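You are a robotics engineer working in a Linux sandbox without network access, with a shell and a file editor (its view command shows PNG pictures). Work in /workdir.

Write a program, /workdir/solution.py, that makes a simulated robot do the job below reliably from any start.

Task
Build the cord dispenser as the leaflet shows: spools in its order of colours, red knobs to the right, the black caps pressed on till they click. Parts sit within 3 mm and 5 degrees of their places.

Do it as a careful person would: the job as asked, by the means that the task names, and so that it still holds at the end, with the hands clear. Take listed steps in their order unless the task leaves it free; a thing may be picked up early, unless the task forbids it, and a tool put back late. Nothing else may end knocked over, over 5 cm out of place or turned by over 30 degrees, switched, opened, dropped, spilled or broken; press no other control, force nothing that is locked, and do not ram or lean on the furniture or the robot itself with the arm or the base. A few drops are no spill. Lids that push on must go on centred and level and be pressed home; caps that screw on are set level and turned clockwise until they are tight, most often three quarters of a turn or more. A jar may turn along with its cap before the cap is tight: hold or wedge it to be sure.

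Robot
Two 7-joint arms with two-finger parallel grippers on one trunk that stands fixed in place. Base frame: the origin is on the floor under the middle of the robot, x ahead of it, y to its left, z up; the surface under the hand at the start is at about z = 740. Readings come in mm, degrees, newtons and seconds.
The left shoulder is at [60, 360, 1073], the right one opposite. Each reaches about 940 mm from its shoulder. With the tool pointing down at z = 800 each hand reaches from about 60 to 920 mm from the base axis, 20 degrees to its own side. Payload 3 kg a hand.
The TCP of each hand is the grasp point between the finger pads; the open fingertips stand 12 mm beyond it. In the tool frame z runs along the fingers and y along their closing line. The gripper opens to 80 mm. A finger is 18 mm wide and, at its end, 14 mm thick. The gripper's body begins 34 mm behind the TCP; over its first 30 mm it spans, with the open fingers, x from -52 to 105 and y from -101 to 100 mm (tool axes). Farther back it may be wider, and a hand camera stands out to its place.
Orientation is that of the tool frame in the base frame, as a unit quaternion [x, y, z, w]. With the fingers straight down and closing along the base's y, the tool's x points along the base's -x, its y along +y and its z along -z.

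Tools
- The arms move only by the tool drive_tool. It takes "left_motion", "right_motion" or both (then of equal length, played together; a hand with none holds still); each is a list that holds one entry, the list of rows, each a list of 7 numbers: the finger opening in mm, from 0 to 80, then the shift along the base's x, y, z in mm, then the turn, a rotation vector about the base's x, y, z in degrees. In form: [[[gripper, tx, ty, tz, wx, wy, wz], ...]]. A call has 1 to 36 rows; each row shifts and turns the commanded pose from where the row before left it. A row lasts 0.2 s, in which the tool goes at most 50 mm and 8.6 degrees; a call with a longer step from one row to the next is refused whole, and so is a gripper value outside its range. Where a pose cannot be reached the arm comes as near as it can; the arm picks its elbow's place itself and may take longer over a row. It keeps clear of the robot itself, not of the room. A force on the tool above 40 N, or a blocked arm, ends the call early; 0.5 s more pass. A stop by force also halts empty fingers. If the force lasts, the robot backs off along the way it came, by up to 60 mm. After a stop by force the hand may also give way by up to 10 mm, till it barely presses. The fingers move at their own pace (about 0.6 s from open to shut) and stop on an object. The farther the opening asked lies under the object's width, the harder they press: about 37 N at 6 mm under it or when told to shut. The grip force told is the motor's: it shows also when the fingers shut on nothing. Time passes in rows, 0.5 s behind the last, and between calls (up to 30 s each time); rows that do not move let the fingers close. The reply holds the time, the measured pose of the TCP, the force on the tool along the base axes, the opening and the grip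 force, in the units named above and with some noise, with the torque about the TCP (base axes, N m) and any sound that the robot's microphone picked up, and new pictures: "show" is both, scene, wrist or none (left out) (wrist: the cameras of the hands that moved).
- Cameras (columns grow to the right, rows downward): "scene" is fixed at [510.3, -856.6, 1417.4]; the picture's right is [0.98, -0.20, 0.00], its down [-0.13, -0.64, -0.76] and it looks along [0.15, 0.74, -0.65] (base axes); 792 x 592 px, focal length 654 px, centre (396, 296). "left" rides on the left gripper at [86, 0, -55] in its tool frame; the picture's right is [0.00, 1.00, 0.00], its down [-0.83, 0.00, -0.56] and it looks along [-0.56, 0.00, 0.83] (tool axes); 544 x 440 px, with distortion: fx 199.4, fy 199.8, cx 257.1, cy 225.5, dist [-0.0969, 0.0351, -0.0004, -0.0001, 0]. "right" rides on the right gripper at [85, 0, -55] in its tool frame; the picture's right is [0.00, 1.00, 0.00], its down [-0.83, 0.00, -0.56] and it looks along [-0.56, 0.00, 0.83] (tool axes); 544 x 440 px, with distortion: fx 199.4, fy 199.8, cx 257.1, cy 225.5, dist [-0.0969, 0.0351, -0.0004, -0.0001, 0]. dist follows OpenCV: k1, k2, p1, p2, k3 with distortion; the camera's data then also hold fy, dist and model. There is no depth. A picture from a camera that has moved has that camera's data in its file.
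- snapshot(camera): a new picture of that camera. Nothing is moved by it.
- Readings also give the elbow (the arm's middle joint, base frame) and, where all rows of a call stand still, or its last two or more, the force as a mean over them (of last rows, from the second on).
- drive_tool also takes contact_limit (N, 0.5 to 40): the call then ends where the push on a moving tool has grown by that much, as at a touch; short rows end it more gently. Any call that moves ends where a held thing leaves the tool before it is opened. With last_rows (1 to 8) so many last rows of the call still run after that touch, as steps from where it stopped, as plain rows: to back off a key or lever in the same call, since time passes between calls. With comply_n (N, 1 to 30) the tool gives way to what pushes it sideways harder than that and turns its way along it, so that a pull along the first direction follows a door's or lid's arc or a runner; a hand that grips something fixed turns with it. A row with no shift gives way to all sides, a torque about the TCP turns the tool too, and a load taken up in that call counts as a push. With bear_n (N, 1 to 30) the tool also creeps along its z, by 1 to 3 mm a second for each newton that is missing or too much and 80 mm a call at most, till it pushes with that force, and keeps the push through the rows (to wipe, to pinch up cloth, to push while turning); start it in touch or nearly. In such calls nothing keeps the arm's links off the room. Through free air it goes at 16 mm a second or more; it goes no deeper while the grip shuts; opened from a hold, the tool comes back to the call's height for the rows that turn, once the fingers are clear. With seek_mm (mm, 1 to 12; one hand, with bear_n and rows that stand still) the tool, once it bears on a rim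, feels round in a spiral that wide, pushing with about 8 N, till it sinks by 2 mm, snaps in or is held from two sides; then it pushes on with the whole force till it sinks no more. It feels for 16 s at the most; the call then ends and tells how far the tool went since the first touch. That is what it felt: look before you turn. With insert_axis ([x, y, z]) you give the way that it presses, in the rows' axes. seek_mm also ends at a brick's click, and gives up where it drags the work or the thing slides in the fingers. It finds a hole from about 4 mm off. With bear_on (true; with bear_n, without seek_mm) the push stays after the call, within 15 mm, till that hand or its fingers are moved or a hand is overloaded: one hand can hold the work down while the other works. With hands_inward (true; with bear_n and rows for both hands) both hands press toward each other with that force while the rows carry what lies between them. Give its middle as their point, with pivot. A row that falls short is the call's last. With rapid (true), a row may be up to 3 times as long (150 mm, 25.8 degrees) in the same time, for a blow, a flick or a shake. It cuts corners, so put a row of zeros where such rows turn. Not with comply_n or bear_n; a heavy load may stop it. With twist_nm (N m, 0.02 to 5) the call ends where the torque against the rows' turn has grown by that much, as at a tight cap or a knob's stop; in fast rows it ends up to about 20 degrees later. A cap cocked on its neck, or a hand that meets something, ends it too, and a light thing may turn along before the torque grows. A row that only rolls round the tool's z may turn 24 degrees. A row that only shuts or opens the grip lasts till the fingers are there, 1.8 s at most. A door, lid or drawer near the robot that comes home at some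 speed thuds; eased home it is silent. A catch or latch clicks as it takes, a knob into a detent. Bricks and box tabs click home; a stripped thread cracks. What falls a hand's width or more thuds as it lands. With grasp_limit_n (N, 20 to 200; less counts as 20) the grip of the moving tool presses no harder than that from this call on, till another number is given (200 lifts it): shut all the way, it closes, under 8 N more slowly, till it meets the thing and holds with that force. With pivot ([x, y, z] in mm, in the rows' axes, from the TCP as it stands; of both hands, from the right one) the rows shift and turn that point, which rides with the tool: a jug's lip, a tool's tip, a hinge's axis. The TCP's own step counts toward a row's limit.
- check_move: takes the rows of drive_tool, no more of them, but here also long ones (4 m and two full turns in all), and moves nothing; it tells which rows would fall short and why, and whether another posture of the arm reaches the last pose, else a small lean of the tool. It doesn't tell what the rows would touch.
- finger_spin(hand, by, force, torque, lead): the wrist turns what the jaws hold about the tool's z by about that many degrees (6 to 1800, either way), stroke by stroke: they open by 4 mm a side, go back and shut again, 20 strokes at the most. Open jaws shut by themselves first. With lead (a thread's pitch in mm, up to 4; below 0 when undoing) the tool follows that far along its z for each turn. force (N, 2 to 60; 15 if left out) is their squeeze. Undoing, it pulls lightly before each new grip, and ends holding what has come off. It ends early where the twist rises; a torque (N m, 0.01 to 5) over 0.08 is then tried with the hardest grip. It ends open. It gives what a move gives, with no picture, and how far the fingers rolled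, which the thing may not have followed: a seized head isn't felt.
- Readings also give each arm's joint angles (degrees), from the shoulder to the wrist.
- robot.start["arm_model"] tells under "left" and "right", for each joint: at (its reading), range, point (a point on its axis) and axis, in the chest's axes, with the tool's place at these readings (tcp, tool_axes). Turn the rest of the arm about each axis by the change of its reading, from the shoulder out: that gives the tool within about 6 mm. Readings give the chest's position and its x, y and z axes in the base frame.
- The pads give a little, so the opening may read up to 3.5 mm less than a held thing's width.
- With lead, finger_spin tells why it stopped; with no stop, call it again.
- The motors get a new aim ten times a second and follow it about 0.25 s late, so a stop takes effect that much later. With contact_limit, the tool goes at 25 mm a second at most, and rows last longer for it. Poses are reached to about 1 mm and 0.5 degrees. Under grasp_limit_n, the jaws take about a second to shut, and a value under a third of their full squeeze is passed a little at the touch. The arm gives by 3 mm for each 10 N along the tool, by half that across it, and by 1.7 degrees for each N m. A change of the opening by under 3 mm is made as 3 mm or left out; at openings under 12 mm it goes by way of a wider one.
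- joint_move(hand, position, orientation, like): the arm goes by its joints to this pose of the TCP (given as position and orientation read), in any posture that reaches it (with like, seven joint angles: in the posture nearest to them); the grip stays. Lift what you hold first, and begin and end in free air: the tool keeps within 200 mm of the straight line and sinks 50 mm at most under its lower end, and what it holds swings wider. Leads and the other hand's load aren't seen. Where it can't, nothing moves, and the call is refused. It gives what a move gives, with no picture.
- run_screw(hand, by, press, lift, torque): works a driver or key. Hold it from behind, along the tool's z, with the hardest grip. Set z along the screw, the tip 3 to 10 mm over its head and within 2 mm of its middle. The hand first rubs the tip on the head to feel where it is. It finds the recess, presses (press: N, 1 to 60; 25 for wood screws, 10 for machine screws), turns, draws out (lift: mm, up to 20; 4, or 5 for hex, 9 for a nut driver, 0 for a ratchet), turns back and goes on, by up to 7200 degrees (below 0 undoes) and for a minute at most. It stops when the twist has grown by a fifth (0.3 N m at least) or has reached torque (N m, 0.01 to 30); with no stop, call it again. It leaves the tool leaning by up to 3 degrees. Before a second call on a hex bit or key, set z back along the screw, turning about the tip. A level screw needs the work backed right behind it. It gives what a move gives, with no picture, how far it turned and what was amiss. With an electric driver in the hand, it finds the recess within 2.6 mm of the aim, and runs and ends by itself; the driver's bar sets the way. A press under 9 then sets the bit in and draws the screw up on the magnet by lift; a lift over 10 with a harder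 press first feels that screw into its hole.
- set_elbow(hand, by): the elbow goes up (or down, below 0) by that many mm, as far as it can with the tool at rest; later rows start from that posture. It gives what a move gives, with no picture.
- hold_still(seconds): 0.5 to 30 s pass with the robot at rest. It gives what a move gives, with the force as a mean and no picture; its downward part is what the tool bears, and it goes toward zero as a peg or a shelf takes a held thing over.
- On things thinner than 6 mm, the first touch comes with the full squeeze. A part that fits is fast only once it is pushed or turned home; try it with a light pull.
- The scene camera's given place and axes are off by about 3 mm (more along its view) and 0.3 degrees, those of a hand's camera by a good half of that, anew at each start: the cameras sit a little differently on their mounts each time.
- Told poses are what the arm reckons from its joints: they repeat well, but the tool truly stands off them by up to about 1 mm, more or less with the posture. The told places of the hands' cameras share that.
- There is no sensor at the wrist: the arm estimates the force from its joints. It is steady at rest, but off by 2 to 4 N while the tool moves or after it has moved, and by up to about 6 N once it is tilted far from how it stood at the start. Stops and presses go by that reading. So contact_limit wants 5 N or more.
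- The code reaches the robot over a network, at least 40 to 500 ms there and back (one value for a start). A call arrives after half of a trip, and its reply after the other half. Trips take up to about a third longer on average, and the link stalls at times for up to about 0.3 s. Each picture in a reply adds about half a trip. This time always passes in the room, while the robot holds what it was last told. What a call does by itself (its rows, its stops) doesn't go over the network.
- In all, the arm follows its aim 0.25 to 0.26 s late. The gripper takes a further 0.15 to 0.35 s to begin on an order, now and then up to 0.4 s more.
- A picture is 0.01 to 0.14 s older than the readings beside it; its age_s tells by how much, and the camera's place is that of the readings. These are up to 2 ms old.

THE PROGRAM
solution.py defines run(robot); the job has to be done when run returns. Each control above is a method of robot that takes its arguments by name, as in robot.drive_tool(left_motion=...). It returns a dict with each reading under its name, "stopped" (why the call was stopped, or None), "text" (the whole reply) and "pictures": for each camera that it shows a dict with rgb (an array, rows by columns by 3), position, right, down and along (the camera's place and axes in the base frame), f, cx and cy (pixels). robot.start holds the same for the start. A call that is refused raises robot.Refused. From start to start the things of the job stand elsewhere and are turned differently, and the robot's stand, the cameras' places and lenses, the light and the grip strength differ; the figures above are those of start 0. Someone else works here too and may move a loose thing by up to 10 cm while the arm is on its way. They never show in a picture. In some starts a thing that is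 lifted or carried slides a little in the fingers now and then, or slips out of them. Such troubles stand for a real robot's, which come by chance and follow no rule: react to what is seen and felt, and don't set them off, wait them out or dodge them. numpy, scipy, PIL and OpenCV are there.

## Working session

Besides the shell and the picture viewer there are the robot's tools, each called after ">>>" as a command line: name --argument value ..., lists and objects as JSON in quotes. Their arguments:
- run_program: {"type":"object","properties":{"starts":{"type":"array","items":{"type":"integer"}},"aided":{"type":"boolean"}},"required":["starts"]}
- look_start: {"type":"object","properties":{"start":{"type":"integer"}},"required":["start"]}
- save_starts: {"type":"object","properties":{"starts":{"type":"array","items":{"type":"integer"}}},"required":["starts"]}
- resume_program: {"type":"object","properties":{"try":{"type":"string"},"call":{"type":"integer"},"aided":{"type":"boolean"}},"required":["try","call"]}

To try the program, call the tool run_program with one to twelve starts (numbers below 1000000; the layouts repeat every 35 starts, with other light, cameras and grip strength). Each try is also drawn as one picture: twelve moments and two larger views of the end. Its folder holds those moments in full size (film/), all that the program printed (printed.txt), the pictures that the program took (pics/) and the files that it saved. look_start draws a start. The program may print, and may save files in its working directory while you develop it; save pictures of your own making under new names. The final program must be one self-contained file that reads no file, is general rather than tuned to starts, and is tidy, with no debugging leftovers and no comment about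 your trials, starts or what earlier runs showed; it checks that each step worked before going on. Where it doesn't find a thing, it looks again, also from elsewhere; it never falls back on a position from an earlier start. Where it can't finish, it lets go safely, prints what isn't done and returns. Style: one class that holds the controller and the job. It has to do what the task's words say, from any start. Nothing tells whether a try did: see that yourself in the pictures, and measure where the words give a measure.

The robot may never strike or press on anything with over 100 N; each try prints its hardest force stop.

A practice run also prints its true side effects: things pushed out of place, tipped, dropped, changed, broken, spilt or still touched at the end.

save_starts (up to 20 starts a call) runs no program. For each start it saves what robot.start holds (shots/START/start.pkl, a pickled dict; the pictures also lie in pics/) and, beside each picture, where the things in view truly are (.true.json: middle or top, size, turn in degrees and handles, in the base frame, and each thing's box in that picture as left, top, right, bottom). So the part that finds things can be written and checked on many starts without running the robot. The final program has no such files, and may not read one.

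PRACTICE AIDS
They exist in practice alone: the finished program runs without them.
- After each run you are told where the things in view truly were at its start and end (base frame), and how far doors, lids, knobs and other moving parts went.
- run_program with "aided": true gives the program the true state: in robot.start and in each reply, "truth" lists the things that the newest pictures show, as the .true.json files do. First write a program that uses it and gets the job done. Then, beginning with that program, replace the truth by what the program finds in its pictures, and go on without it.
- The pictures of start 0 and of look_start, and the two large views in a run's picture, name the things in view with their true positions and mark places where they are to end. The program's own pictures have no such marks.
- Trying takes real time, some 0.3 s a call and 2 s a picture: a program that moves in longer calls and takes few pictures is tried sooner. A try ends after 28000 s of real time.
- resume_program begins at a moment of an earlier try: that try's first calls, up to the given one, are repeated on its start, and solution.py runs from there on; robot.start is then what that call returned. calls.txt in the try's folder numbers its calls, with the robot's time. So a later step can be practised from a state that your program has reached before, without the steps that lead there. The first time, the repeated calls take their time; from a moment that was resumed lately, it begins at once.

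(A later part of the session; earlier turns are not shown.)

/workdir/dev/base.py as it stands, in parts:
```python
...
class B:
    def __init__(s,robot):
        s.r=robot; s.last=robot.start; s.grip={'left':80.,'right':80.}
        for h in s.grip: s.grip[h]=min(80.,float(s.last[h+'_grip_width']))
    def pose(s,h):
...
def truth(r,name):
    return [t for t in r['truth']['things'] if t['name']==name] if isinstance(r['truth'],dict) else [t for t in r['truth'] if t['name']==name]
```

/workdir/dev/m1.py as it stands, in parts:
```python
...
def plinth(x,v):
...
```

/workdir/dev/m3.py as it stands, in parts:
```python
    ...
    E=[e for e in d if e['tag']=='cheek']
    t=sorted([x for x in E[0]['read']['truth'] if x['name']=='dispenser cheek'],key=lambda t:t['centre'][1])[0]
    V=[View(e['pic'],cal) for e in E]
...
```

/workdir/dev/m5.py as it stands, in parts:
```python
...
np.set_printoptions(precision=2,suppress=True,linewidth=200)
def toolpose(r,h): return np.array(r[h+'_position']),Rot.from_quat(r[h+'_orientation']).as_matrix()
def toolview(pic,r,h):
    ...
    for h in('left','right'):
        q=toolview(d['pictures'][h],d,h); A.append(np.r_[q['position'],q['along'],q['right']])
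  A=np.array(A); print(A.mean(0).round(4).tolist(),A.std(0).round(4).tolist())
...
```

View /workdir/w/a.png

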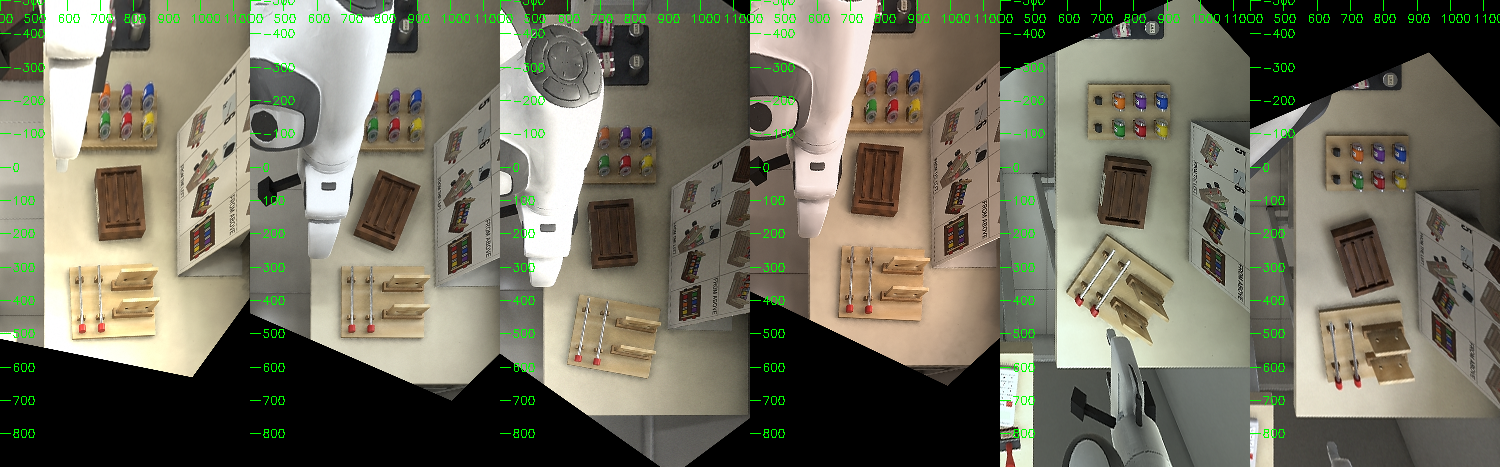

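```bash
cd /workdir
cat > dev/core.py <<'E'
from types import SimpleNamespace

import cv2
import numpy as np
from scipy.spatial.transform import Rotation

HANDS = ("left", "right")
X, Y, Z = np.eye(3)
DOWN = np.diag([-1.0, 1.0, -1.0])

# The hand camera as it is meant to sit in the tool frame.
CAMERA_PLACE = np.array([85.0, 0.0, -55.0])
CAMERA_AXES = Rotation.from_euler("YZ", [-34.2, 90], degrees=True).as_matrix()


# ---------------------------------------------------------------- geometry

def unit(v):
    return v / np.maximum(np.linalg.norm(v, axis=-1, keepdims=True), 1e-9)


def wrap(angle, period=360.0):
    return (angle + period / 2) % period - period / 2


def turned(rotvec):
    return Rotation.from_rotvec(np.radians(rotvec)).as_matrix()


def axes_of(heading, pitch=0.0, roll=0.0):
    """Axes whose x points along heading and rises by pitch, rolled about the level heading."""
    (ch, cp, cr), (sh, sp, sr) = np.cos(np.radians([heading, pitch, roll])), np.sin(np.radians([heading, pitch, roll]))
    return (np.array([[ch, -sh, 0], [sh, ch, 0], [0, 0, 1]]) @ np.array([[1, 0, 0], [0, cr, -sr], [0, sr, cr]])
            @ np.array([[cp, 0, -sp], [0, 1, 0], [sp, 0, cp]]))


def pose_from(place, axes, near=0.0):
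    """The pose (x, y, z, heading, pitch, roll) of a frame, its heading within half a turn of near."""
    heading, roll, dip = Rotation.from_matrix(axes).as_euler("ZXY", degrees=True)
    return np.array([*place, near + wrap(heading - near), -dip, roll])


def pose_at(place, heading, pitch=0.0, roll=0.0):
    return np.array([*place, heading, pitch, roll], float)


def point_on(pose, local):
    return pose[:3] + np.asarray(local, float) @ axes_of(*pose[3:]).T


def point_in(pose, point):
    return (np.asarray(point, float) - pose[:3]) @ axes_of(*pose[3:])


def compose(pose, local):
    return pose_from(point_on(pose, local[:3]), axes_of(*pose[3:]) @ axes_of(*local[3:]), pose[3] + local[3])


def relative(pose, other):
    return pose_from(point_in(pose, other[:3]), axes_of(*pose[3:]).T @ axes_of(*other[3:]), other[3] - pose[3])


def inverse(pose):
    return relative(pose, np.zeros(6))


def shifted(pose, shift):
    return pose + np.r_[shift, 0, 0, 0]


# ----------------------------------------------------------------- cameras
# A hand's frame has x the way its camera faces, y along the closing line and z from the fingers to the wrist.

def make_view(picture, tcp, opening, mount):
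    told = Rotation.from_matrix(np.array([picture["right"], picture["down"], picture["along"]], float).T).as_matrix()
    rgb = np.ascontiguousarray(picture["rgb"])
    view = SimpleNamespace(
        rgb=rgb, light=cv2.GaussianBlur((rgb.astype(np.float32) / 255) ** 2.2, (0, 0), 0.6),
        tcp=np.array(tcp, float), tool=told @ CAMERA_AXES.T, opening=opening, blocks=[],
        focal=np.array([picture["f"], picture.get("fy", picture["f"])]),
        centre=np.array([picture["cx"], picture["cy"]]), lens=np.array(picture.get("dist", np.zeros(5)), float))
    view.hand = pose_from(view.tcp, view.tool @ DOWN)
    return mounted(view, mount)


def mounted(view, mount):
    view.eye = view.tcp + view.tool @ (CAMERA_PLACE + mount[:3])
    view.axes = view.tool @ CAMERA_AXES @ turned(mount[3:])
    return view


def project(view, points):
    q = (points - view.eye) @ view.axes
    depth = np.maximum(q[..., 2], 1.0)
    x, y = q[..., 0] / depth, q[..., 1] / depth
    r = np.minimum(x * x + y * y, 9.0)
    k1, k2, p1, p2, k3 = view.lens
    gain = 1 + r * (k1 + r * (k2 + r * k3))
    return np.stack([x * gain + 2 * p1 * x * y + p2 * (r + 2 * x * x),
                     y * gain + p1 * (r + 2 * y * y) + 2 * p2 * x * y], -1) * view.focal + view.centre


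def behind(eye, points, pose, half):
    """Whether a box stands between the eye and each point."""
    start = point_in(pose, eye)
    way = point_in(pose, points) - start
    way = np.where(np.abs(way) < 1e-6, 1e-6, way)
    a, b = (-np.asarray(half) - start) / way, (np.asarray(half) - start) / way
    enter, leave = np.minimum(a, b).max(-1), np.maximum(a, b).min(-1)
    return (enter < leave) & (enter > 0) & (enter < 1)


def hand_boxes(opening):
    """Middles and half sizes of the palm and the fingers in the hand's frame."""
    boxes = [((0, 0, 74), (28, 102, 41))]
    for side in (-1, 1):
        boxes += [((0, side * (opening / 2 + 7), -2), (11, 9, 11)), ((0, side * (opening / 2 + 16), 22), (13, 12, 14))]
    return boxes


def in_sight(view, points):
    uv = project(view, points)
    seen = ((uv > 4) & (uv < np.array(view.rgb.shape[1::-1]) - 5)).all(-1)
    eye, local = point_in(view.hand, view.eye), point_in(view.hand, points)
    for middle, half in hand_boxes(view.opening):
        seen &= ~behind(eye, local, pose_at(middle, 0), half)
    for pose, half in view.blocks:
        seen &= ~behind(view.eye, points, pose, half)
    return seen


def sample(image, uv):
    flat = uv.reshape(len(uv), -1, 2).astype(np.float32)
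    values = cv2.remap(image, flat[..., 0], flat[..., 1], cv2.INTER_LINEAR, borderMode=cv2.BORDER_REPLICATE)
    return values.reshape(uv.shape[:-1] + image.shape[2:])


# ------------------------------------------------------------ edge fitting
# An outline is an array of rows: point, tangent, outward way, sign of the outward change (0: any), whether it shows.

def edge(a, b, out, count, sign=1, shows=True, inset=0.04):
    a, b = np.array(a, float), np.array(b, float)
    rows = np.empty((count, 11))
    rows[:, :3] = a + (b - a) * np.linspace(inset, 1 - inset, count)[:, None]
    rows[:, 3:] = [*(b - a) / np.linalg.norm(b - a), *out, sign, shows]
    return rows


def arc(centre, u, v, radius, angles, out=None, sign=1, shows=True):
    c, s = np.cos(angles)[:, None], np.sin(angles)[:, None]
    rows = np.empty((len(angles), 11))
    rows[:, :3], rows[:, 3:6] = centre + radius * (c * u + s * v), c * v - s * u
    rows[:, 6:9] = c * u + s * v if out is None else out
    rows[:, 9], rows[:, 10] = sign, shows
    return rows


def placed(pose, parts):
    rows, axes = np.vstack(parts), axes_of(*pose[3:])
    rows[:, :9] = (rows[:, :9].reshape(-1, 3) @ axes.T).reshape(-1, 9)
    rows[:, :3] += pose[:3]
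    return rows


def find_edges(view, image, outline, width, floor):
    """For each point of an outline the nearest clear edge across it: its place, normal and contrast."""
    points = outline[:, :3]
    uv = project(view, points)
    along = unit(project(view, points + 0.5 * outline[:, 3:6]) - uv)
    normal = np.stack([-along[:, 1], along[:, 0]], 1)
    normal *= np.where(((project(view, points + 0.5 * outline[:, 6:9]) - uv) * normal).sum(1) < 0, -1, 1)[:, None]
    steps = np.arange(-width - 2, width + 2.01, 0.5)
    grid = (uv[:, None, None] + steps[None, :, None, None] * normal[:, None, None]
            + np.array([-1.2, 0, 1.2])[None, None, :, None] * along[:, None, None])
    profile = sample(image, grid).mean(2).reshape(len(uv), len(steps), -1)
    change = profile[:, 2:] - profile[:, :-2]
    sign = outline[:, 9:10]
    slope = np.where(sign == 0, np.sqrt((change ** 2).mean(2)), change.mean(2) * sign)
    contrast = slope / (np.abs(profile[:, 1:-1]).mean(2) + floor)
    steps = steps[1:-1]
    peak = np.zeros(slope.shape, bool)
    peak[:, 1:-1] = (slope[:, 1:-1] >= slope[:, :-2]) & (slope[:, 1:-1] > slope[:, 2:])
    merit = np.where(peak & (np.abs(steps) <= width), contrast * np.exp(-0.8 * (steps / width) ** 2), 0)
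    row, best = np.arange(len(uv)), np.clip(merit.argmax(1), 1, len(steps) - 2)
    a, b, c = (slope[row, best + k] for k in (-1, 0, 1))
    offset = steps[best] + np.clip(0.25 * (a - c) / np.minimum(a - 2 * b + c, -1e-9), -0.5, 0.5)
    return uv + offset[:, None] * normal, normal, np.where(merit[row, best] > 0, contrast[row, best], 0)


def fit(views, model, guess, spread, widths=(6, 4, 2.5, 2), channel=lambda view: view.light, floor=0.01, weak=0.04):
    """Adjusts the numbers in guess, each within about its spread, until model(numbers, view) lies on the edges seen.

    Returns the numbers and, for the worst view, the share of the outline that found an edge.
    """
    guess, spread = np.array(guess, float), np.array(spread, float)
    numbers, free = guess.copy(), np.flatnonzero(spread > 0)
    images = [channel(view) for view in views]

    def misses(values):
        return [((project(view, model(values, view)[keep, :3]) - uv) * normal).sum(1)
                for view, (keep, uv, normal, _) in zip(views, found)]

    for width in widths:
        found = []
        for view, image in zip(views, images):
            outline = model(numbers, view)
            keep = (outline[:, 10] > 1) | (outline[:, 10] > 0) & in_sight(view, outline[:, :3])
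            if keep.sum() < 6:
                return guess, 0.0
            found.append((keep, *find_edges(view, image, outline[keep], width, floor)))
        trust = np.concatenate([np.clip(f[3] / weak - 0.5, 0, 2) / 2 for f in found])
        miss = np.concatenate(misses(numbers))
        slopes = np.stack([(np.concatenate(misses(numbers + 0.02 * step)) - miss) / 0.02
                           for step in np.eye(len(numbers))[free]], 1)
        for _ in range(4):
            weight = trust / (1 + (miss / max(0.3, width / 5)) ** 2) / 0.3 ** 2
            step = np.linalg.solve(slopes.T @ (slopes * weight[:, None]) + np.diag(spread[free] ** -2.0),
                                   slopes.T @ (weight * miss) + (numbers - guess)[free] / spread[free] ** 2)
            numbers[free] -= step
            miss = miss - slopes @ step
    return numbers, min(np.mean((np.abs(m) < 1.0) & (f[3] > weak)) for m, f in zip(misses(numbers), found))


# ---------------------------------------------------------------- outlines

PLINTH_HALF = np.array([91.8, 63.75])
PLINTH_HEIGHT = 28.0
SLOT_X = 73.5
CHEEK_HALF = np.array([50.0, 4.5, 30.5])
ROW_Y = 28.0


def pad_outline(view):
    parts = []
    for side in (1, -1):
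        inner, outer = side * (view.opening / 2 + 1), side * (view.opening / 2 + 9.4)
        parts += [edge((-8.75, inner, -9.57), (-8.75, outer, -9.57), -Z, 6, 1, 2, 0.2),
                  edge((-8.75, outer, -9.57), (-8.75, outer, 4.44), side * Y, 8, 1, 2, 0.15),
                  edge((-8.75, outer, 4.44), (10.93, outer, 4.44), side * Y, 8, 1, 2, 0.15),
                  edge((10.93, inner, 4.44), (10.93, outer, 4.44), X, 6, 1, 2, 0.2)]
    return placed(view.hand, parts)


def plinth_outline(pose, view):
    """The plinth's frame lies in the middle of its top, x to the right and y to the back."""
    (a, b), low, eye = PLINTH_HALF, -25.8, point_in(pose, view.eye)
    parts = []
    for s in (1, -1):
        parts += [edge((-a, s * b, 0), (a, s * b, 0), s * Y, 30, 1, eye[1] * s < b - 3),
                  edge((-a, s * b, low), (a, s * b, low), s * Y - Z, 30, 1, eye[1] * s > b + 15),
                  edge((s * a, -b, 0), (s * a, b, 0), s * X, 24, 1, eye[0] * s < a - 3),
                  edge((s * a, -b, low), (s * a, b, low), s * X - Z, 24, 1, eye[0] * s > a + 15)]
        for t in (1, -1):
            parts.append(edge((s * a, t * b, low + 2), (s * a, t * b, -2), s * X + t * Y, 5, 1,
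                              (eye[0] * s > a) != (eye[1] * t > b)))
    return placed(pose, parts)


def slot_outline(pose, view, side):
    inner, outer, half, eye = side * 68.23, side * 80.5, 51.55, point_in(pose, view.eye)
    return placed(pose, [edge((outer, -half, 0), (outer, half, 0), side * X, 16),
                         edge((inner, -half, 0), (inner, half, 0), -side * X, 16, 1, eye[0] * side > 38),
                         *(edge((inner, t * half, 0), (outer, t * half, 0), t * Y, 3) for t in (1, -1))])


def cheek_outline(pose, view, depth=44.0):
    """A cheek's frame lies in its middle, x along it and y through it; depth is how much of its height is in the open."""
    (a, b, top), eye = CHEEK_HALF, point_in(pose, view.eye)
    face, end = np.copysign(b, eye[1]), np.copysign(a, eye[0])
    parts = []
    for s in (1, -1):
        parts += [edge((-a, s * b, top), (a, s * b, top), s * Y, 20, 0),
                  edge((s * a, -b, top), (s * a, b, top), s * X, 5, 0, inset=0.2),
                  edge((-end, s * b, top), (-end, s * b, top - depth), -end * X, 10, 0, eye[1] * s > 30),
                  edge((end, s * b, top), (end, s * b, top - depth), s * Y, 10, 0, abs(eye[0]) > a + 15 or eye[1] * s > 30),
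                  arc((s * ROW_Y, face, 0.5), X, Z, 4.0, np.arange(12) * np.pi / 6, None, 0, abs(eye[1]) > 0.45 * eye[2])]
    return placed(pose, parts)


def cylinder_outline(pose, view, start, stop, radius, count, ends="outer", sign=1):
    """The outline of a cylinder along the x of pose. Its ends: "outer" as they stand out, "near" as on its near side."""
    eye = point_in(pose, view.eye)
    u = unit(eye * [0, 1, 1])
    v = np.cross(X, u)
    rim = np.arccos(min(radius / np.hypot(*eye[1:]), 0.99))
    parts = []
    for s, at in ((-1, start), (1, stop)):
        side = np.cos(rim) * u + s * np.sin(rim) * v
        parts.append(edge(start * X + radius * side, stop * X + radius * side, side, count, sign, inset=0.1))
        angles = np.linspace(-0.8, 0.8, 11) * rim
        if ends == "outer" and (eye[0] - at) * s > 0:
            angles = angles + np.pi
        parts.append(arc(at * X, u, v, radius, angles, s * X, sign, ends != "none"))
    return placed(pose, parts)
E
python3 - <<'E'
import pickle,sys,time
sys.path.insert(0,'dev')
from core import *
np.set_printoptions(precision=2,suppress=True,linewidth=200)
print(CAMERA_AXES.T)
def padcal(v,m0=np.zeros(6)):
    best=None
    for dx in(-3,0,3):
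        for dy in(-3,0,3):
            r=fit([v],lambda x,v:pad_outline(mounted(v,x)),[dx*0.8,dy,dx*0.6,0,0,0],[4,4,4,.1,.1,.2],(5,3,2,2))
            if best is None or r[1]>best[1]: best=r
    return best
for st in(5,17,23):
    d=pickle.load(open(f'runs/008_start{st}/data.pkl','rb'))
    for h in('right','left'):
        E=[e for e in d if e['h']==h]; t=[x for x in E[0]['read']['truth'] if x['name']=='dispenser plinth'][0]
        V=[make_view(e['pic'],e['read'][h+'_position'],80,np.zeros(6)) for e in E]
        t0=time.time(); m,sc=padcal(V[0]); print(st,h,m,round(sc,2),padcal(V[3])[0],round(time.time()-t0,2))
        def model(x,v):
            mounted(v,x[4:]); p=pose_at(x[:3],x[3])
            return np.vstack([plinth_outline(p,v),slot_outline(p,v,1),slot_outline(p,v,-1),pad_outline(v)])
        g=np.r_[t['centre'][:2],768,t['yaw'],m]
        for sel in (V,V[:1],V[1:4:2]):
            t0=time.time(); x,sc=fit(sel,model,g,[3,3,1,1,3,3,3,.25,.25,.25]); print('    ',x[:4]-g[:4],x[4:],round(sc,2),round(time.time()-t0,2))
E
```

```text
[[ 0.    1.    0.  ]
 [-0.83  0.   -0.56]
 [-0.56  0.    0.83]]
5 right [-0.26 -1.6  -1.79 -0.02 -0.04 -0.17] 1.0 [-0.24 -1.57 -1.82 -0.01 -0.05 -0.18] 0.17
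     [ 0.15 -0.31 -0.05 -0.01] [-0.1  -1.77 -1.68 -0.12  0.03 -0.21] 0.89 0.43
     [ 0.38 -0.12 -0.03 -0.12] [-0.1  -1.49 -1.57 -0.17 -0.09 -0.16] 0.97 0.04
     [ 0.14 -0.34 -0.07 -0.13] [-0.11 -1.45 -1.74 -0.08 -0.1  -0.15] 0.98 0.07
5 left [ 1.59  0.96 -0.01  0.01  0.05  0.06] 1.0 [ 1.7   0.99 -0.09  0.01  0.03  0.07] 0.16
     [ 0.05 -0.22 -0.37 -0.1 ] [ 1.98  1.36  0.42 -0.3  -0.13  0.15] 0.74 0.18
     [ 0.1   0.26 -0.56  0.16] [ 1.84  0.64  0.37 -0.24  0.18  0.02] 0.96 0.04
     [-0.15 -0.12 -0.29 -0.14] [ 2.04  1.6   0.5  -0.36 -0.24  0.17] 0.76 0.07
17 right [ 0.13  1.89  0.51 -0.01  0.03  0.1 ] 1.0 [ 0.12  1.88  0.51 -0.    0.03  0.08] 0.16
     [-0.35 -0.04 -0.29  0.19] [0.15 1.42 0.48 0.01 0.23 0.  ] 0.8 0.43
     [-0.08 -0.08 -0.3  -0.03] [ 0.18  1.91  0.57 -0.05  0.02  0.1 ] 0.95 0.04
     [-0.52  0.03 -0.3   0.28] [ 0.11  1.15  0.41  0.05  0.36 -0.02] 0.94 0.07
17 left [-0.61 -0.34  1.87  0.05 -0.    0.32] 0.91 [-0.44 -0.66  2.16 -0.    0.01  0.03] 0.16
     [-0.39 -0.23  0.18 -0.05] [-0.16 -0.74  2.38 -0.19  0.05  0.04] 0.87 0.18
     [-0.16 -0.32  0.04 -0.23] [-0.48 -0.51  2.25 -0.06 -0.05  0.08] 0.93 0.04
     [-0.43 -0.45  0.18 -0.  ] [-0.2  -0.76  2.54 -0.26  0.06  0.03] 0.88 0.07
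23 right [ 0.26 -0.07 -2.29  0.01  0.03  0.02] 0.84 [ 0.27 -0.08 -2.33  0.01  0.   -0.02] 0.16
     [-0.12  0.25  0.15  0.46] [ 0.33 -0.77 -2.28 -0.03  0.28 -0.15] 0.8 0.42
     [-0.    0.21  0.04  0.3 ] [ 0.28 -0.43 -2.27  0.    0.18 -0.03] 0.86 0.04
     [-0.1   0.37  0.2   0.32] [ 0.32 -0.43 -2.23 -0.05  0.17 -0.01] 0.86 0.07Traceback (most recent call last):
  File "<stdin>", line 18, in <module>
IndexError: list index out of range
```

```bash
cd /workdir; cat > dev/exp1.py <<'E'
import pickle
from core import *
np.set_printoptions(precision=2,suppress=True,linewidth=200)
SHOULDER={'left':np.array([60,360,1073.]),'right':np.array([60,-360,1073.])}
def stretch(hand,pose):
    up=axes_of(*pose[3:])[:,2]; v=pose[:3]+207*up-SHOULDER[hand]; a=v@up
    return np.hypot(np.linalg.norm(v-a*up)-88,a)
PARK={'left':pose_at((520,420,1000),0),'right':pose_at((520,-500,1000),0)}
class Exp:
    def __init__(s,robot):
        s.robot=robot; s.state=robot.start; s.aim={}; s.opening={}; s.mount={h:np.zeros(6) for h in HANDS}; s.log=[]; s.truth={}
        for h in HANDS:
            s.aim[h]=np.zeros(6); s.aim[h]=s.measured(h); s.opening[h]=80.
        s.note(robot.start)
    def note(s,r):
        if r.get('truth'):
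            for n in set(t['name'] for t in r['truth']):
                new=[t for t in r['truth'] if t['name']==n]; old=s.truth.get(n,[])
                if n in('dispenser cheek','spool rod','rod cap') and len(new)==1 and len(old)==2:
                    far=max(old,key=lambda t:np.linalg.norm(np.subtract(t['centre'],new[0]['centre']))); new.append(far)
                s.truth[n]=new
    def T(s,n,key=None):
        t=s.truth[n]; t=t[0] if key is None else min(t,key=lambda t:key(np.array(t['centre'])))
        return pose_at(t['centre'],t['yaw'])
    def measured(s,h):
        return pose_from(s.state[h+'_position'],Rotation.from_quat(s.state[h+'_orientation']).as_matrix()@DOWN,s.aim[h][3])
    def st(s,h,tag):
        l=s.state; print('  ',tag,h,'t',l['time_s'],s.measured(h),'err',s.measured(h)-s.aim[h],'F',l[h+'_force'],'w',l[h+'_grip_width'],l['stopped'] or '', [x for x in l['text'].split('\n') if 'sound' in x.lower() or 'click' in x.lower()] or '')
    def rows(s,h,poses,speed,spin):
        rows=[]; a=s.aim[h]
        for b in poses:
            turn=np.degrees(Rotation.from_matrix(axes_of(*b[3:])@axes_of(*a[3:]).T).magnitude())
            n=int(np.ceil(max(np.linalg.norm(b[:3]-a[:3])/speed,max(turn,np.linalg.norm(b[3:]-a[3:]))/spin,1e-6)))
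            last=a
            for k in range(1,n+1):
                c=a+(b-a)*k/n
                w=np.degrees(Rotation.from_matrix(axes_of(*c[3:])@axes_of(*last[3:]).T).as_rotvec())
                rows.append(([float(s.opening[h]),*map(float,c[:3]-last[:3]),*map(float,w)],c)); last=c
            a=b
        return rows
    def move(s,h,*poses,speed=45,spin=7.5,rest=0,show=None,sync=True,**o):
        rows=s.rows(h,poses,speed,spin); end=poses[-1] if poses else s.aim[h]
        rows+=[([float(s.opening[h])]+[0.]*6,end)]*rest
        while rows:
            part,rows=rows[:36],rows[36:]
            k=dict(o); 
            if show and not rows: k['show']=show
            s.state=s.robot.drive_tool(**{h+'_motion':[[r for r,_ in part]]},**k); s.note(s.state)
            s.aim[h]=part[-1][1].copy()
            if s.state['stopped']:
                s.aim[h]=s.measured(h); s.st(h,'STOP'); return False
        e=s.measured(h)-s.aim[h]
        if sync and (np.linalg.norm(e[:3])>2.5 or np.abs(e[3:]).max()>1): s.st(h,'resync'); s.aim[h]=s.measured(h)
        return True
    def step(s,h,d,**k): return s.move(h,shifted(s.aim[h],d),**k)
    def settle(s,h,pose,tol=0.4,**k):
        s.move(h,pose,rest=2,**k); es=[]
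        for _ in range(4):
            e=pose-s.measured(h); es.append(e)
            if np.abs(e[:3]).max()<tol and np.abs(e[3:]).max()<0.3: break
            s.move(h,s.aim[h]+0.7*e,rest=2)
        print('   settle',len(es),es[0],pose-s.measured(h))
    def travel(s,h,pose,level=850,**k):
        a=s.aim[h].copy(); b=pose.copy(); top=max(level,min(a[2],b[2]))
        a[2]=max(a[2],top); b[2]=max(b[2],top)
        return s.move(h,a,b,pose,**k)
    def grip(s,h,g):
        s.opening[h]=g; s.move(h,rest=5,sync=False); return s.state[h+'_grip_width']
    def view(s,h,tag,**info):
        s.move(h,rest=3,show='wrist',sync=False); r=s.state
        v=make_view(r['pictures'][h],r[h+'_position'],r[h+'_grip_width'],s.mount[h])
        s.log.append(dict(tag=tag,h=h,pic=r['pictures'][h],read={k:x for k,x in r.items() if k!='pictures'},mount=s.mount[h].copy(),**info))
        return v
    def gaze(s,target,heading,dist,pitch=0):
        A=axes_of(heading,pitch)@DOWN
        return pose_at(np.array(target)-A@(CAMERA_PLACE+dist*CAMERA_AXES[:,2]),heading,pitch)
    def calibrate(s,h):
        r=s.robot.start; v=make_view(r['pictures'][h],r[h+'_position'],r[h+'_grip_width'],np.zeros(6))
        m,sc=max((fit([v],lambda x,v:pad_outline(mounted(v,x)),[dx*.8,dy,dx*.6,0,0,0],[4,4,4,.1,.1,.2],(5,3,2,2)) for dx in(-3,0,3) for dy in(-3,0,3)),key=lambda r:r[1])
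        s.mount[h]=m; print('pads',h,m,sc)
    def plinth_model(s,p,v,cheeks):
        v.blocks=[(compose(p,pose_at((c*SLOT_X,0,14.5),90)),CHEEK_HALF+1) for c in cheeks]
        return np.vstack([plinth_outline(p,v)]+[slot_outline(p,v,c) for c in(1,-1) if c not in cheeks])
    def see_plinth(s,h,heads,cheeks,cal=False):
        g=s.T('dispenser plinth'); g[2]=768; V=[]
        for hd in heads:
            s.travel(h,s.gaze(g[:3],hd,200)); V.append(s.view(h,'plinth'))
            g=s.T('dispenser plinth'); g[2]=768
        def model(x,v):
            mounted(v,x[4:]); return np.vstack([s.plinth_model(pose_at(x[:3],x[3]),v,cheeks),pad_outline(v)])
        x,sc=fit(V,model,np.r_[g[:4],s.mount[h]],[3,3,1,1]+([3,3,3,.25,.25,.25] if cal else [0]*6))
        s.mount[h]=x[4:]; s.plinth=pose_at(x[:3],x[3]); print('plinth',h,x,'truth diff',x[:4]-g[:4],round(sc,2))
    def cheek(s,side):
        h='right'; c=s.T('dispenser cheek',lambda p:abs(p[2]-781)*0+np.linalg.norm(p[:2]-s.T('rod board')[:2])); c[3]+=90; c[3]=wrap(c[3],180)
        s.opening[h]=50; V=[]
        s.travel(h,s.gaze(c[:3]+[0,0,20],c[3]+55,170)); V.append(s.view(h,'cheek'))
        pitch=8; grasp=pose_at(c[:3]+[0,0,22],c[3],pitch)
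        s.travel(h,shifted(grasp,[0,0,45])); V.append(s.view(h,'cheek'))
        x,sc=fit(V,lambda x,v:cheek_outline(pose_at(x[:3],x[3]),v),c[:4],[3,3,2,2],floor=0.02); print('cheek',x,x-c[:4],sc); c=pose_at(x[:3],x[3])
        grasp=pose_at(c[:3]+[0,0,22],c[3],pitch); s.opening[h]=25
        s.settle(h,grasp,speed=15); w=s.grip(h,0); held=relative(s.measured(h),c); held[[1,3,5]]=0; print('held',held,w)
        s.view(h,'cheek held0',held=held)
        s.step(h,[0,0,20],speed=10); s.step(h,[0,0,55],speed=30)
        seat=compose(s.plinth,pose_at((side*SLOT_X,0,14.5),90)); t=compose(seat,inverse(held))
        s.travel(h,shifted(t,[0,0,40]),880,speed=30); s.view(h,'cheek held',held=held,plinth=s.plinth)
        s.settle(h,shifted(t,[0,0,19]),speed=10)
        s.step(h,[0,0,-24],speed=2,contact_limit=14); s.st(h,'in'); print('   above seat',s.measured(h)[2]-t[2])
        return held
    def drag(s,held):
        h='right'; sb=s.T('spool board'); Y0=sb[1]-82-92-18
        for X0 in np.arange(s.plinth[0],sb[0]-135,-2.):
            if stretch('left',pose_at((X0+28,Y0-46,788),-90))<700: break
        goal=pose_at((X0,Y0,768),-90); print('goal',goal)
        hand=relative(s.plinth,s.aim[h]); hand[2]+=1
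        n=int(np.linalg.norm(goal[:2]-s.plinth[:2])/20)+2
        s.move(h,*[compose(s.plinth+(goal-s.plinth)*k/n,hand) for k in range(1,n+1)],speed=10,spin=2.5,rest=2,sync=False); s.st(h,'dragged')
    def release(s,h,g,up=45):
        s.grip(h,g); s.st(h,'open'); s.step(h,[0,0,up],speed=25)
    def spool(s,name,i,row):
        h='left'; c=s.T(name+' cord spool'); c[2]=765.5; c[3]=-90; s.opening[h]=60
        def cross(c):
            for roll in range(0,8):
                g=pose_at(c[:3]+[0,0,5],c[3],0,-roll)
                g=min((pose_at(c[:3],c[3],0,r) for r in(roll,-roll)),key=lambda g:stretch(h,g)); g=compose(g,pose_at((0,0,6),0))
                if stretch(h,g)<706: return g
        g=cross(c)
        if g is None:
            for pitch in range(0,-40,-1):
                g=compose(pose_at(c[:3],-180,pitch),pose_at((0,0,4),0))
                if stretch(h,shifted(g,[0,0,30]))<704: break
            print('end grip',pitch); s.opening[h]=60
            s.travel(h,shifted(g,[0,0,70])); s.view(h,'spool far',name=name)
            s.opening[h]=54; s.move(h,shifted(g,[0,0,25])); s.move(h,g,speed=4,contact_limit=12); w=s.grip(h,0); s.st(h,'end gripped')
            s.step(h,[0,0,45],speed=20); s.view(h,'spool endheld',name=name)
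            c=s.cradle.copy(); g=compose(pose_at(c[:3]+[0,0,0.5],-180,0),pose_at((0,0,4),0))
            s.travel(h,shifted(g,[0,0,25]),820,speed=30); s.move(h,g,speed=4,contact_limit=12); s.release(h,54,60); s.opening[h]=60
            g=cross(c)
        else: s.cradle=c if not hasattr(s,'cradle') else s.cradle
        s.travel(h,shifted(g,[0,-30,100])); s.view(h,'spool',name=name)
        s.move(h,shifted(g,[0,0,55])); s.view(h,'spool',name=name)
        s.opening[h]=38; s.move(h,shifted(g,[0,0,20])); s.move(h,g,speed=4,contact_limit=12,rest=2); w=s.grip(h,0); s.st(h,'gripped')
        held=relative(s.measured(h),c); held[[1,3,5]]=0; print(name,'held',held); s.view(h,'spool held0',held=held,name=name)
        s.step(h,[0,0,30],speed=15)
        seat=compose(s.plinth,pose_at((45.7*i,row*ROW_Y,15),0)); t=compose(seat,inverse(held))
        s.travel(h,shifted(t,[0,0,45]),845,speed=30); s.view(h,'spool held',held=held,name=name,plinth=s.plinth)
        s.settle(h,shifted(t,[0,0,32]),speed=10)
        s.move(h,t,speed=4,contact_limit=8,rest=2); s.st(h,'down'); s.release(h,38,55)
        s.view(h,'spool placed',name=name,plinth=s.plinth); print(name,'at',point_in(s.plinth,s.T(name+' cord spool')[:3]))
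    def park(s,h):
        s.opening[h]=80; s.travel(h,PARK[h],900)
    def part1(s):
        for h in HANDS: s.calibrate(h)
        s.travel('left',pose_at((720,130,985),0)); s.view('left','overview'); s.park('left')
        s.travel('right',pose_at((720,-400,985),0)); s.view('right','overview')
        s.travel('right',pose_at((720,-140,985),0)); s.view('right','overview')
        s.travel('right',pose_at((700,s.T('dispenser plinth')[1]-90,900),0,30)); s.view('right','leaflet')
        s.travel('right',pose_at((560,-140,960),0,-15)); s.view('right','edge')
        s.see_plinth('right',(0,90,45),[],True)
        held=s.cheek(1); s.drag(held); s.release('right',30)
        s.see_plinth('right',(10,70),[1])
        s.cheek(-1); s.release('right',30); s.view('right','cheeks in'); s.park('right')
        s.see_plinth('left',(0,-90,-45),[1,-1],True)
        for name,i,row in [('fern',-1,1),('iris',1,1),('cobalt',0,1),('cherry',-1,-1),('tangerine',0,-1),('canary',1,-1)]: s.spool(name,i,row)
        s.see_plinth('left',(0,-90),[1,-1]); s.park('left')
E
cat > solution.py <<'E'
import sys,pickle,traceback
sys.path.insert(0,'/workdir/dev')
from exp1 import *
def run(robot):
    e=Exp(robot)
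    try: e.part1()
    except Exception: traceback.print_exc(file=sys.stdout)
    pickle.dump(e.log,open('data.pkl','wb'))
E
```

```text
(no output)
```

>>> run_program --starts '[0]' --aided true

```text
start 0: the program ran to its end; ended at 403 s after 197 calls; force stops 0; side effects: none; picture: runs/010_start0/film.png
truly, at the start (base frame, mm): dispenser plinth middle [749.0, -135.0, 757.0], turned -86.0 degrees; dispenser cheek middle [783.0, -372.0, 781.0], turned -87.0 degrees; dispenser cheek middle [786.0, -452.0, 781.0], turned -87.0 degrees; cherry cord spool middle [767.0, 80.0, 765.0], turned 0.0 degrees; tangerine cord spool middle [705.0, 160.0, 765.0], turned 0.0 degrees; canary cord spool middle [829.0, 80.0, 765.0], turned 0.0 degrees; fern cord spool middle [705.0, 80.0, 765.0], turned 0.0 degrees; cobalt cord spool middle [829.0, 160.0, 765.0], turned 0.0 degrees; iris cord spool middle [767.0, 160.0, 765.0], turned 0.0 degrees; spool rod middle [634.0, -419.0, 767.0], turned -177.0 degrees; spool rod middle [689.0, -417.0, 767.0], turned -177.0 degrees; rod cap middle [644.0, 160.0, 761.0], turned 180.0 degrees; rod cap middle [644.0, 80.0, 761.0], turned 180.0 degrees; spool board middle [740.0, 120.0, 749.0], turned -90.0 degrees; rod board middle [730.0, -414.0, 753.0], turned -87.0 degrees; spool pack middle [622.0, 375.0, 759.0], turned -95.0 degrees
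truly, at the end (base frame, mm): dispenser plinth middle [723.0, -81.0, 757.0], turned -92.0 degrees; dispenser cheek middle [622.0, -149.0, 787.0], turned -91.0 degrees; dispenser cheek middle [725.0, -6.0, 782.0], turned -92.0 degrees; cherry cord spool middle [695.0, -33.0, 782.0], turned 178.0 degrees; tangerine cord spool middle [695.0, -79.0, 782.0], turned -2.0 degrees; canary cord spool middle [694.0, -126.0, 782.0], turned -1.0 degrees; fern cord spool middle [753.0, -36.0, 782.0], turned -2.0 degrees; cobalt cord spool middle [903.0, -237.0, 754.0], turned 150.0 degrees; iris cord spool middle [904.0, -65.0, 754.0], turned -162.0 degrees; spool rod middle [634.0, -419.0, 767.0], turned -177.0 degrees; spool rod middle [689.0, -417.0, 767.0], turned -177.0 degrees; rod cap middle [646.0, 81.0, 761.0], turned -1.0 degrees; calculator middle [350.0, -630.0, 810.0], turned 174.0 degrees; spool pack middle [710.0, 375.0, 759.0], turned -84.0 degrees; spool pack middle [710.0, 469.0, 759.0], turned -92.0 degrees; mat middle [710.0, 422.0, 742.0], turned -90.0 degrees
 ] F [0.7, -0.9, 2.1] w 27.7  
cherry held [ 0.57  0.   -5.7   0.   -0.32  0.  ]
   settle 2 [ 0.17 -0.23  1.11 -0.04 -0.16 -0.17] [ 0.07 -0.03 -0.29 -0.04 -0.08 -0.09]
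   down left t 285.5 [695.9  -32.7  788.7  -91.62   0.48   0.17] err [-0.27  0.23 -0.01  0.04  0.16  0.17] F [0.4, -0.9, 0.0] w 27.7  
   open left t 287.8 [695.9  -32.8  788.8  -91.62   0.48   0.17] err [-0.27  0.13  0.09  0.04  0.16  0.17] F [0.3, -0.9, 0.2] w 37.8  
cherry at [-46.2  -29.17  13.99]
   gripped left t 304.5 [705.7  160.   771.1  -89.84   0.32  -0.16] err [-0.3   0.   -0.4   0.16  0.32 -0.16] F [0.7, -2.6, 0.3] w 27.9  
tangerine held [-0.03  0.   -5.6   0.   -0.32  0.  ]
   settle 4 [ 0.33  0.49  0.41 -0.04 -0.08 -0.09] [-0.67  0.29  0.21  0.04 -0.08 -0.09]
   down left t 323.4 [694.6  -79.3  788.3  -91.7    0.4    0.09] err [-0.23 -0.09 -0.31 -0.04  0.08  0.09] F [2.6, -0.5, 2.9] w 27.9  
   open left t 325.7 [694.7  -79.3  788.5  -91.7    0.4    0.09] err [-0.13 -0.09 -0.11 -0.04  0.08  0.09] F [2.5, -0.6, 3.0] w 37.8  
tangerine at [ -0.22 -27.84  13.99]
end grip -10
   end gripped left t 341.0 [ 827.6    79.1   768.7  -179.88   -9.87   -0.1 ] err [-0.71  0.1  -0.74  0.12  0.13 -0.1 ] F [-0.7, -1.5, -0.2] w 44.6  
   STOP left t 349.2 [ 704.7    79.6   777.4  -180.46   -0.      1.15] err [0. 0. 0. 0. 0. 0.] F [-0.9, -0.4, 1.8] w 44.5 stopped in row 7 (left hand): the force on the tool changed by as much as was asked; the commanded pose now lies on the row's line, as far along as the tool got 
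   open left t 351.3 [ 704.     80.    778.1  -179.89   -0.11    0.57] err [-0.7   0.4   0.7   0.57 -0.11 -0.57] F [1.0, -1.4, 2.7] w 54.5  
   resync left t 352.9 [ 704.3    80.7   836.3  -179.77   -0.11    0.11] err [-0.4   1.1  -1.1   0.69 -0.11 -1.03] F [1.1, -1.0, -0.7] w 54.5  
   gripped left t 367.8 [705.1   79.6  772.4  -90.08   0.32  -0.16] err [ 0.1  -0.4   0.9  -0.08  0.32 -0.16] F [0.1, -1.2, 1.9] w 27.9  
canary held [-0.44  0.   -6.9   0.   -0.32  0.  ]
   settle 2 [-1.    1.01 -0.69  0.29 -0.41  0.23] [0.   0.11 0.31 0.29 0.08 0.24]
   down left t 381.8 [ 694.2  -126.2   791.1   -91.95    0.25   -0.24] err [ 0.7  -0.91  1.19 -0.29 -0.08 -0.24] F [0.2, -0.4, 1.4] w 27.9  
   open left t 384.1 [ 694.2  -126.1   791.2   -91.95    0.73   -0.23] err [ 0.7  -0.81  1.29 -0.29  0.41 -0.23] F [0.6, -0.8, 0.7] w 38.0  
canary at [ 46.79 -27.48  13.99]
plinth left [722.93 -79.98 767.59 -91.6   -1.18  -3.41  -3.19   0.15   0.07  -0.01] truth diff [-0.07  1.02 -0.41  0.4 ] 0.64
```

```bash
cd /workdir; cut -c1-230 runs/010_start0/printed.txt | head -70
```

```text
pads left [-1.   -3.24 -2.98 -0.01 -0.01  0.02] 0.8928571428571429
pads right [-1.38  1.85  3.08  0.03  0.03  0.07] 0.7857142857142857
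plinth right [ 750.33 -135.11  768.06  -85.77   -1.35    1.6     3.03    0.06    0.14    0.07] truth diff [ 1.33 -0.11  0.06  0.23] 0.83
cheek [ 783.36 -371.43  780.64    2.73] [ 0.36  0.57 -0.36 -0.27] 0.7428571428571429
   settle 3 [-0.64  1.27 -0.06  0.08  0.08 -0.05] [-0.04 -0.23 -0.36  0.08  0.08 -0.05]
held [ -3.14   0.   -22.14   0.    -7.92   0.  ] 8.9
   settle 4 [-0.29  1.3  -0.37  0.1  -0.11  0.06] [ 0.11  0.2  -0.17 -0.25  0.23 -0.04]
   STOP right t 73.2 [ 755.8  -208.7   818.1     4.47    8.25   -0.21] err [0. 0. 0. 0. 0. 0.] F [0.2, -0.3, 1.6] w 8.9 stopped in row 8 (right hand): the force on the tool changed by as much as was asked; the commanded pose now l
   in right t 73.2 [ 755.8  -208.7   818.1     4.47    8.25   -0.21] err [0. 0. 0. 0. 0. 0.] F [0.2, -0.3, 1.6] w 8.9 stopped in row 8 (right hand): the force on the tool changed by as much as was asked; the commanded pose now lie
   above seat 13.171273043152269
goal [652.33 -72.   768.   -90.     0.     0.  ]
   dragged right t 77.3 [ 652.6  -147.    820.7    -0.47    8.15   -0.2 ] err [ 0.24 -1.2   1.66 -0.71 -0.11  0.01] F [2.2, -4.3, 3.0] w 8.9  
   open right t 79.9 [ 652.5  -147.2   820.7    -0.48    8.15   -0.31] err [ 0.14 -1.4   1.66 -0.72 -0.1  -0.1 ] F [2.0, -0.8, 0.6] w 30.0  
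plinth right [723.38 -80.48 767.96 -91.66  -1.35   1.6    3.03   0.06   0.14   0.07] truth diff [ 1.38 -0.48 -0.04  0.34] 0.66
cheek [ 786.97 -451.55  780.29    2.69] [ 0.97  0.45 -0.71 -0.31] 0.4857142857142857
   settle 2 [ 0.57  0.05 -0.11  0.15  0.43 -0.29] [ 0.07  0.25  0.19  0.15 -0.15 -0.16]
held [ -3.     0.   -21.5    0.    -8.15   0.  ] 8.9
   settle 2 [ 0.53  0.8  -0.13 -0.07  0.24 -0.22] [ 0.23 -0.2  -0.13 -0.07  0.24 -0.22]
   resync right t 123.0 [725.6   -6.4  803.2   -1.71   8.14   0.24] err [-0.21  0.05  4.12  0.   -0.18  0.39] F [-4.5, -2.7, 9.0] w 8.9  
   in right t 123.0 [725.6   -6.4  803.2   -1.71   8.14   0.24] err [0. 0. 0. 0. 0. 0.] F [-4.5, -2.7, 9.0] w 8.9  
   above seat -0.9700929808554974
   open right t 125.7 [725.6   -6.5  803.2   -1.71   8.14   0.24] err [ 0.  -0.1  0.   0.   0.   0. ] F [-0.6, -1.1, 1.2] w 30.0  
   resync right t 127.2 [725.4   -7.5  844.5   -1.82   8.26   0.25] err [-0.2  -1.1  -3.7  -0.11  0.11  0.01] F [0.4, -0.3, -0.3] w 30.0  
plinth left [722.82 -80.02 768.01 -91.66  -1.18  -3.41  -3.19   0.15   0.07  -0.01] truth diff [-0.18  0.98  0.01  0.34] 0.71
   gripped left t 162.8 [704.5   79.9  771.3  -90.08  -0.08   0.08] err [-0.5  -0.1  -0.2  -0.08 -0.08  0.08] F [0.8, -0.8, -0.9] w 27.9  
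fern held [-0.09  0.   -5.8   0.    0.08  0.  ]
   settle 4 [ 0.43 -0.15  0.11 -0.2   0.16 -0.08] [ 0.43 -0.15  0.11  0.29  0.16 -0.08]
   down left t 181.3 [751.8  -35.6  788.7  -91.46  -0.16   0.16] err [-0.33 -0.35 -0.11  0.2  -0.08  0.16] F [0.5, -1.2, 1.1] w 27.9  
   open left t 183.6 [752.   -35.6  788.4  -91.46  -0.16   0.16] err [-0.13 -0.35 -0.41  0.2  -0.08  0.16] F [0.5, -1.3, 1.0] w 37.8  
fern at [-44.85  27.89  13.99]
   gripped left t 200.3 [766.9  159.7  771.3  -90.    -0.     0.16] err [-0.1  -0.3  -0.2   0.    0.    0.16] F [0.7, -1.4, 1.7] w 27.9  
iris held [-0.3  0.  -5.8  0.  -0.   0. ]
   resync left t 207.1 [753.2  -53.4  844.1  -91.46  -0.08   0.24] err [ 3.72 73.41 10.29  0.2  -0.08  0.24] F [0.2, -2.3, -0.8] w 27.9  
   resync left t 210.7 [751.7  -55.9  844.1  -91.46  -0.08   0.08] err [ 2.22 70.91 23.29  0.2  -0.08  0.08] F [0.8, -1.4, -1.5] w 27.9  
   resync left t 211.9 [751.1  -57.6  843.2  -91.46  -0.08   0.24] err [ 0.95 47.94 15.4   0.14 -0.06  0.22] F [-0.7, -1.5, -0.6] w 27.9  
   resync left t 213.1 [749.8  -59.2  842.7  -91.46  -0.08   0.24] err [-0.17 46.85 15.17  0.14 -0.06  0.17] F [-0.7, -2.7, -0.2] w 27.9  
   resync left t 214.3 [749.1  -60.2  841.9  -91.46  -0.08   0.24] err [-0.48 46.33 14.52  0.14 -0.06  0.17] F [-0.1, -2.8, -0.1] w 27.9  
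   resync left t 215.4 [748.7  -61.1  841.8  -91.46  -0.08   0.24] err [-0.67 45.73 14.66  0.14 -0.06  0.17] F [0.3, -2.0, 0.4] w 27.9  
   settle 4 [ -2.22 -70.91 -23.29  -0.2    0.08  -0.08] [  0.78 -65.71 -20.99  -0.2    0.08  -0.24]
   resync left t 216.9 [746.6  -65.1  837.3  -91.3    0.16   0.33] err [-2.88 61.71 48.49  0.36  0.16  0.33] F [0.7, -1.3, -0.2] w 27.9  
   down left t 216.9 [746.6  -65.1  837.3  -91.3    0.16   0.33] err [0. 0. 0. 0. 0. 0.] F [0.7, -1.3, -0.2] w 27.9  
   open left t 219.2 [746.6  -65.2  836.3  -91.3    0.16   0.33] err [ 0.  -0.1 -1.   0.   0.   0. ] F [0.6, -1.3, 0.1] w 37.8  
iris at [-20.26 180.67 -14.01]
   gripped left t 236.3 [828.7  159.7  771.4  -90.    -0.     2.92] err [ 0.01 -0.3  -0.09  0.    0.   -0.08] F [1.3, -0.9, 2.1] w 27.7  
cobalt held [-0.3   0.   -5.91  0.   -0.    0.  ]
   resync left t 242.7 [760.7  -44.3  844.1  -91.46   0.07   0.57] err [ 9.9  36.83 10.18  0.2   0.07  0.57] F [0.9, -1.3, -0.5] w 27.7  
   resync left t 245.8 [756.2  -51.7  839.8  -91.46   0.15   0.65] err [ 5.4  29.43 18.88  0.2   0.15  0.65] F [2.5, -1.2, -1.0] w 27.7  
   resync left t 246.9 [754.4  -54.2  837.2  -91.46   0.07   0.57] err [ 1.98 18.1  10.62  0.14  0.03  0.37] F [2.0, -0.1, -1.1] w 27.7  
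   resync left t 248.0 [753.5  -56.4  835.5  -91.46   0.07   0.73] err [ 1.62 16.65  9.7   0.14  0.05  0.56] F [1.9, 0.2, -0.9] w 27.7  
   resync left t 249.1 [752.3  -57.3  834.5  -91.46   0.16   0.49] err [ 0.69 16.41  9.21  0.14  0.13  0.27] F [2.2, 0.3, -1.0] w 27.7  
   resync left t 250.5 [751.8  -58.9  833.7  -91.46   0.15   0.65] err [ 0.55 15.08  8.71  0.14  0.11  0.5 ] F [1.3, 1.1, -1.6] w 27.7  
   settle 4 [ -5.4  -29.43 -18.88  -0.2   -0.15  -0.65] [ -1.   -22.23 -12.78  -0.2   -0.15  -0.65]
   resync left t 252.0 [750.3  -61.5  827.7  -91.46   0.15   0.65] err [-0.5  19.63 38.78  0.2   0.15  0.65] F [0.0, -0.7, -1.3] w 27.7  
   down left t 252.0 [750.3  -61.5  827.7  -91.46   0.15   0.65] err [0. 0. 0. 0. 0. 0.] F [0.0, -0.7, -1.3] w 27.7  
   open left t 254.3 [750.3  -61.4  827.6  -91.46   0.15   0.65] err [ 0.   0.1 -0.1  0.   0.   0. ] F [0.1, -0.6, -1.2] w 37.8  
cobalt at [151.7  184.64 -14.01]
   gripped left t 271.6 [766.8   80.6  771.2  -90.     0.32   0.  ] err [-0.2   0.6  -0.3   0.    0.32  0.  ] F [0.7, -0.9, 2.1] w 27.7  
cherry held [ 0.57  0.   -5.7   0.   -0.32  0.  ]
   settle 2 [ 0.17 -0.23  1.11 -0.04 -0.16 -0.17] [ 0.07 -0.03 -0.29 -0.04 -0.08 -0.09]
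   down left t 285.5 [695.9  -32.7  788.7  -91.62   0.48   0.17] err [-0.27  0.23 -0.01  0.04  0.16  0.17] F [0.4, -0.9, 0.0] w 27.7  
   open left t 287.8 [695.9  -32.8  788.8  -91.62   0.48   0.17] err [-0.27  0.13  0.09  0.04  0.16  0.17] F [0.3, -0.9, 0.2] w 37.8  
cherry at [-46.2  -29.17  13.99]
   gripped left t 304.5 [705.7  160.   771.1  -89.84   0.32  -0.16] err [-0.3   0.   -0.4   0.16  0.32 -0.16] F [0.7, -2.6, 0.3] w 27.9  
tangerine held [-0.03  0.   -5.6   0.   -0.32  0.  ]
   settle 4 [ 0.33  0.49  0.41 -0.04 -0.08 -0.09] [-0.67  0.29  0.21  0.04 -0.08 -0.09]
   down left t 323.4 [694.6  -79.3  788.3  -91.7    0.4    0.09] err [-0.23 -0.09 -0.31 -0.04  0.08  0.09] F [2.6, -0.5, 2.9] w 27.9  
   open left t 325.7 [694.7  -79.3  788.5  -91.7    0.4    0.09] err [-0.13 -0.09 -0.11 -0.04  0.08  0.09] F [2.5, -0.6, 3.0] w 37.8  
tangerine at [ -0.22 -27.84  13.99]
end grip -10
   end gripped left t 341.0 [ 827.6    79.1   768.7  -179.88   -9.87   -0.1 ] err [-0.71  0.1  -0.74  0.12  0.13 -0.1 ] F [-0.7, -1.5, -0.2] w 44.6  
```

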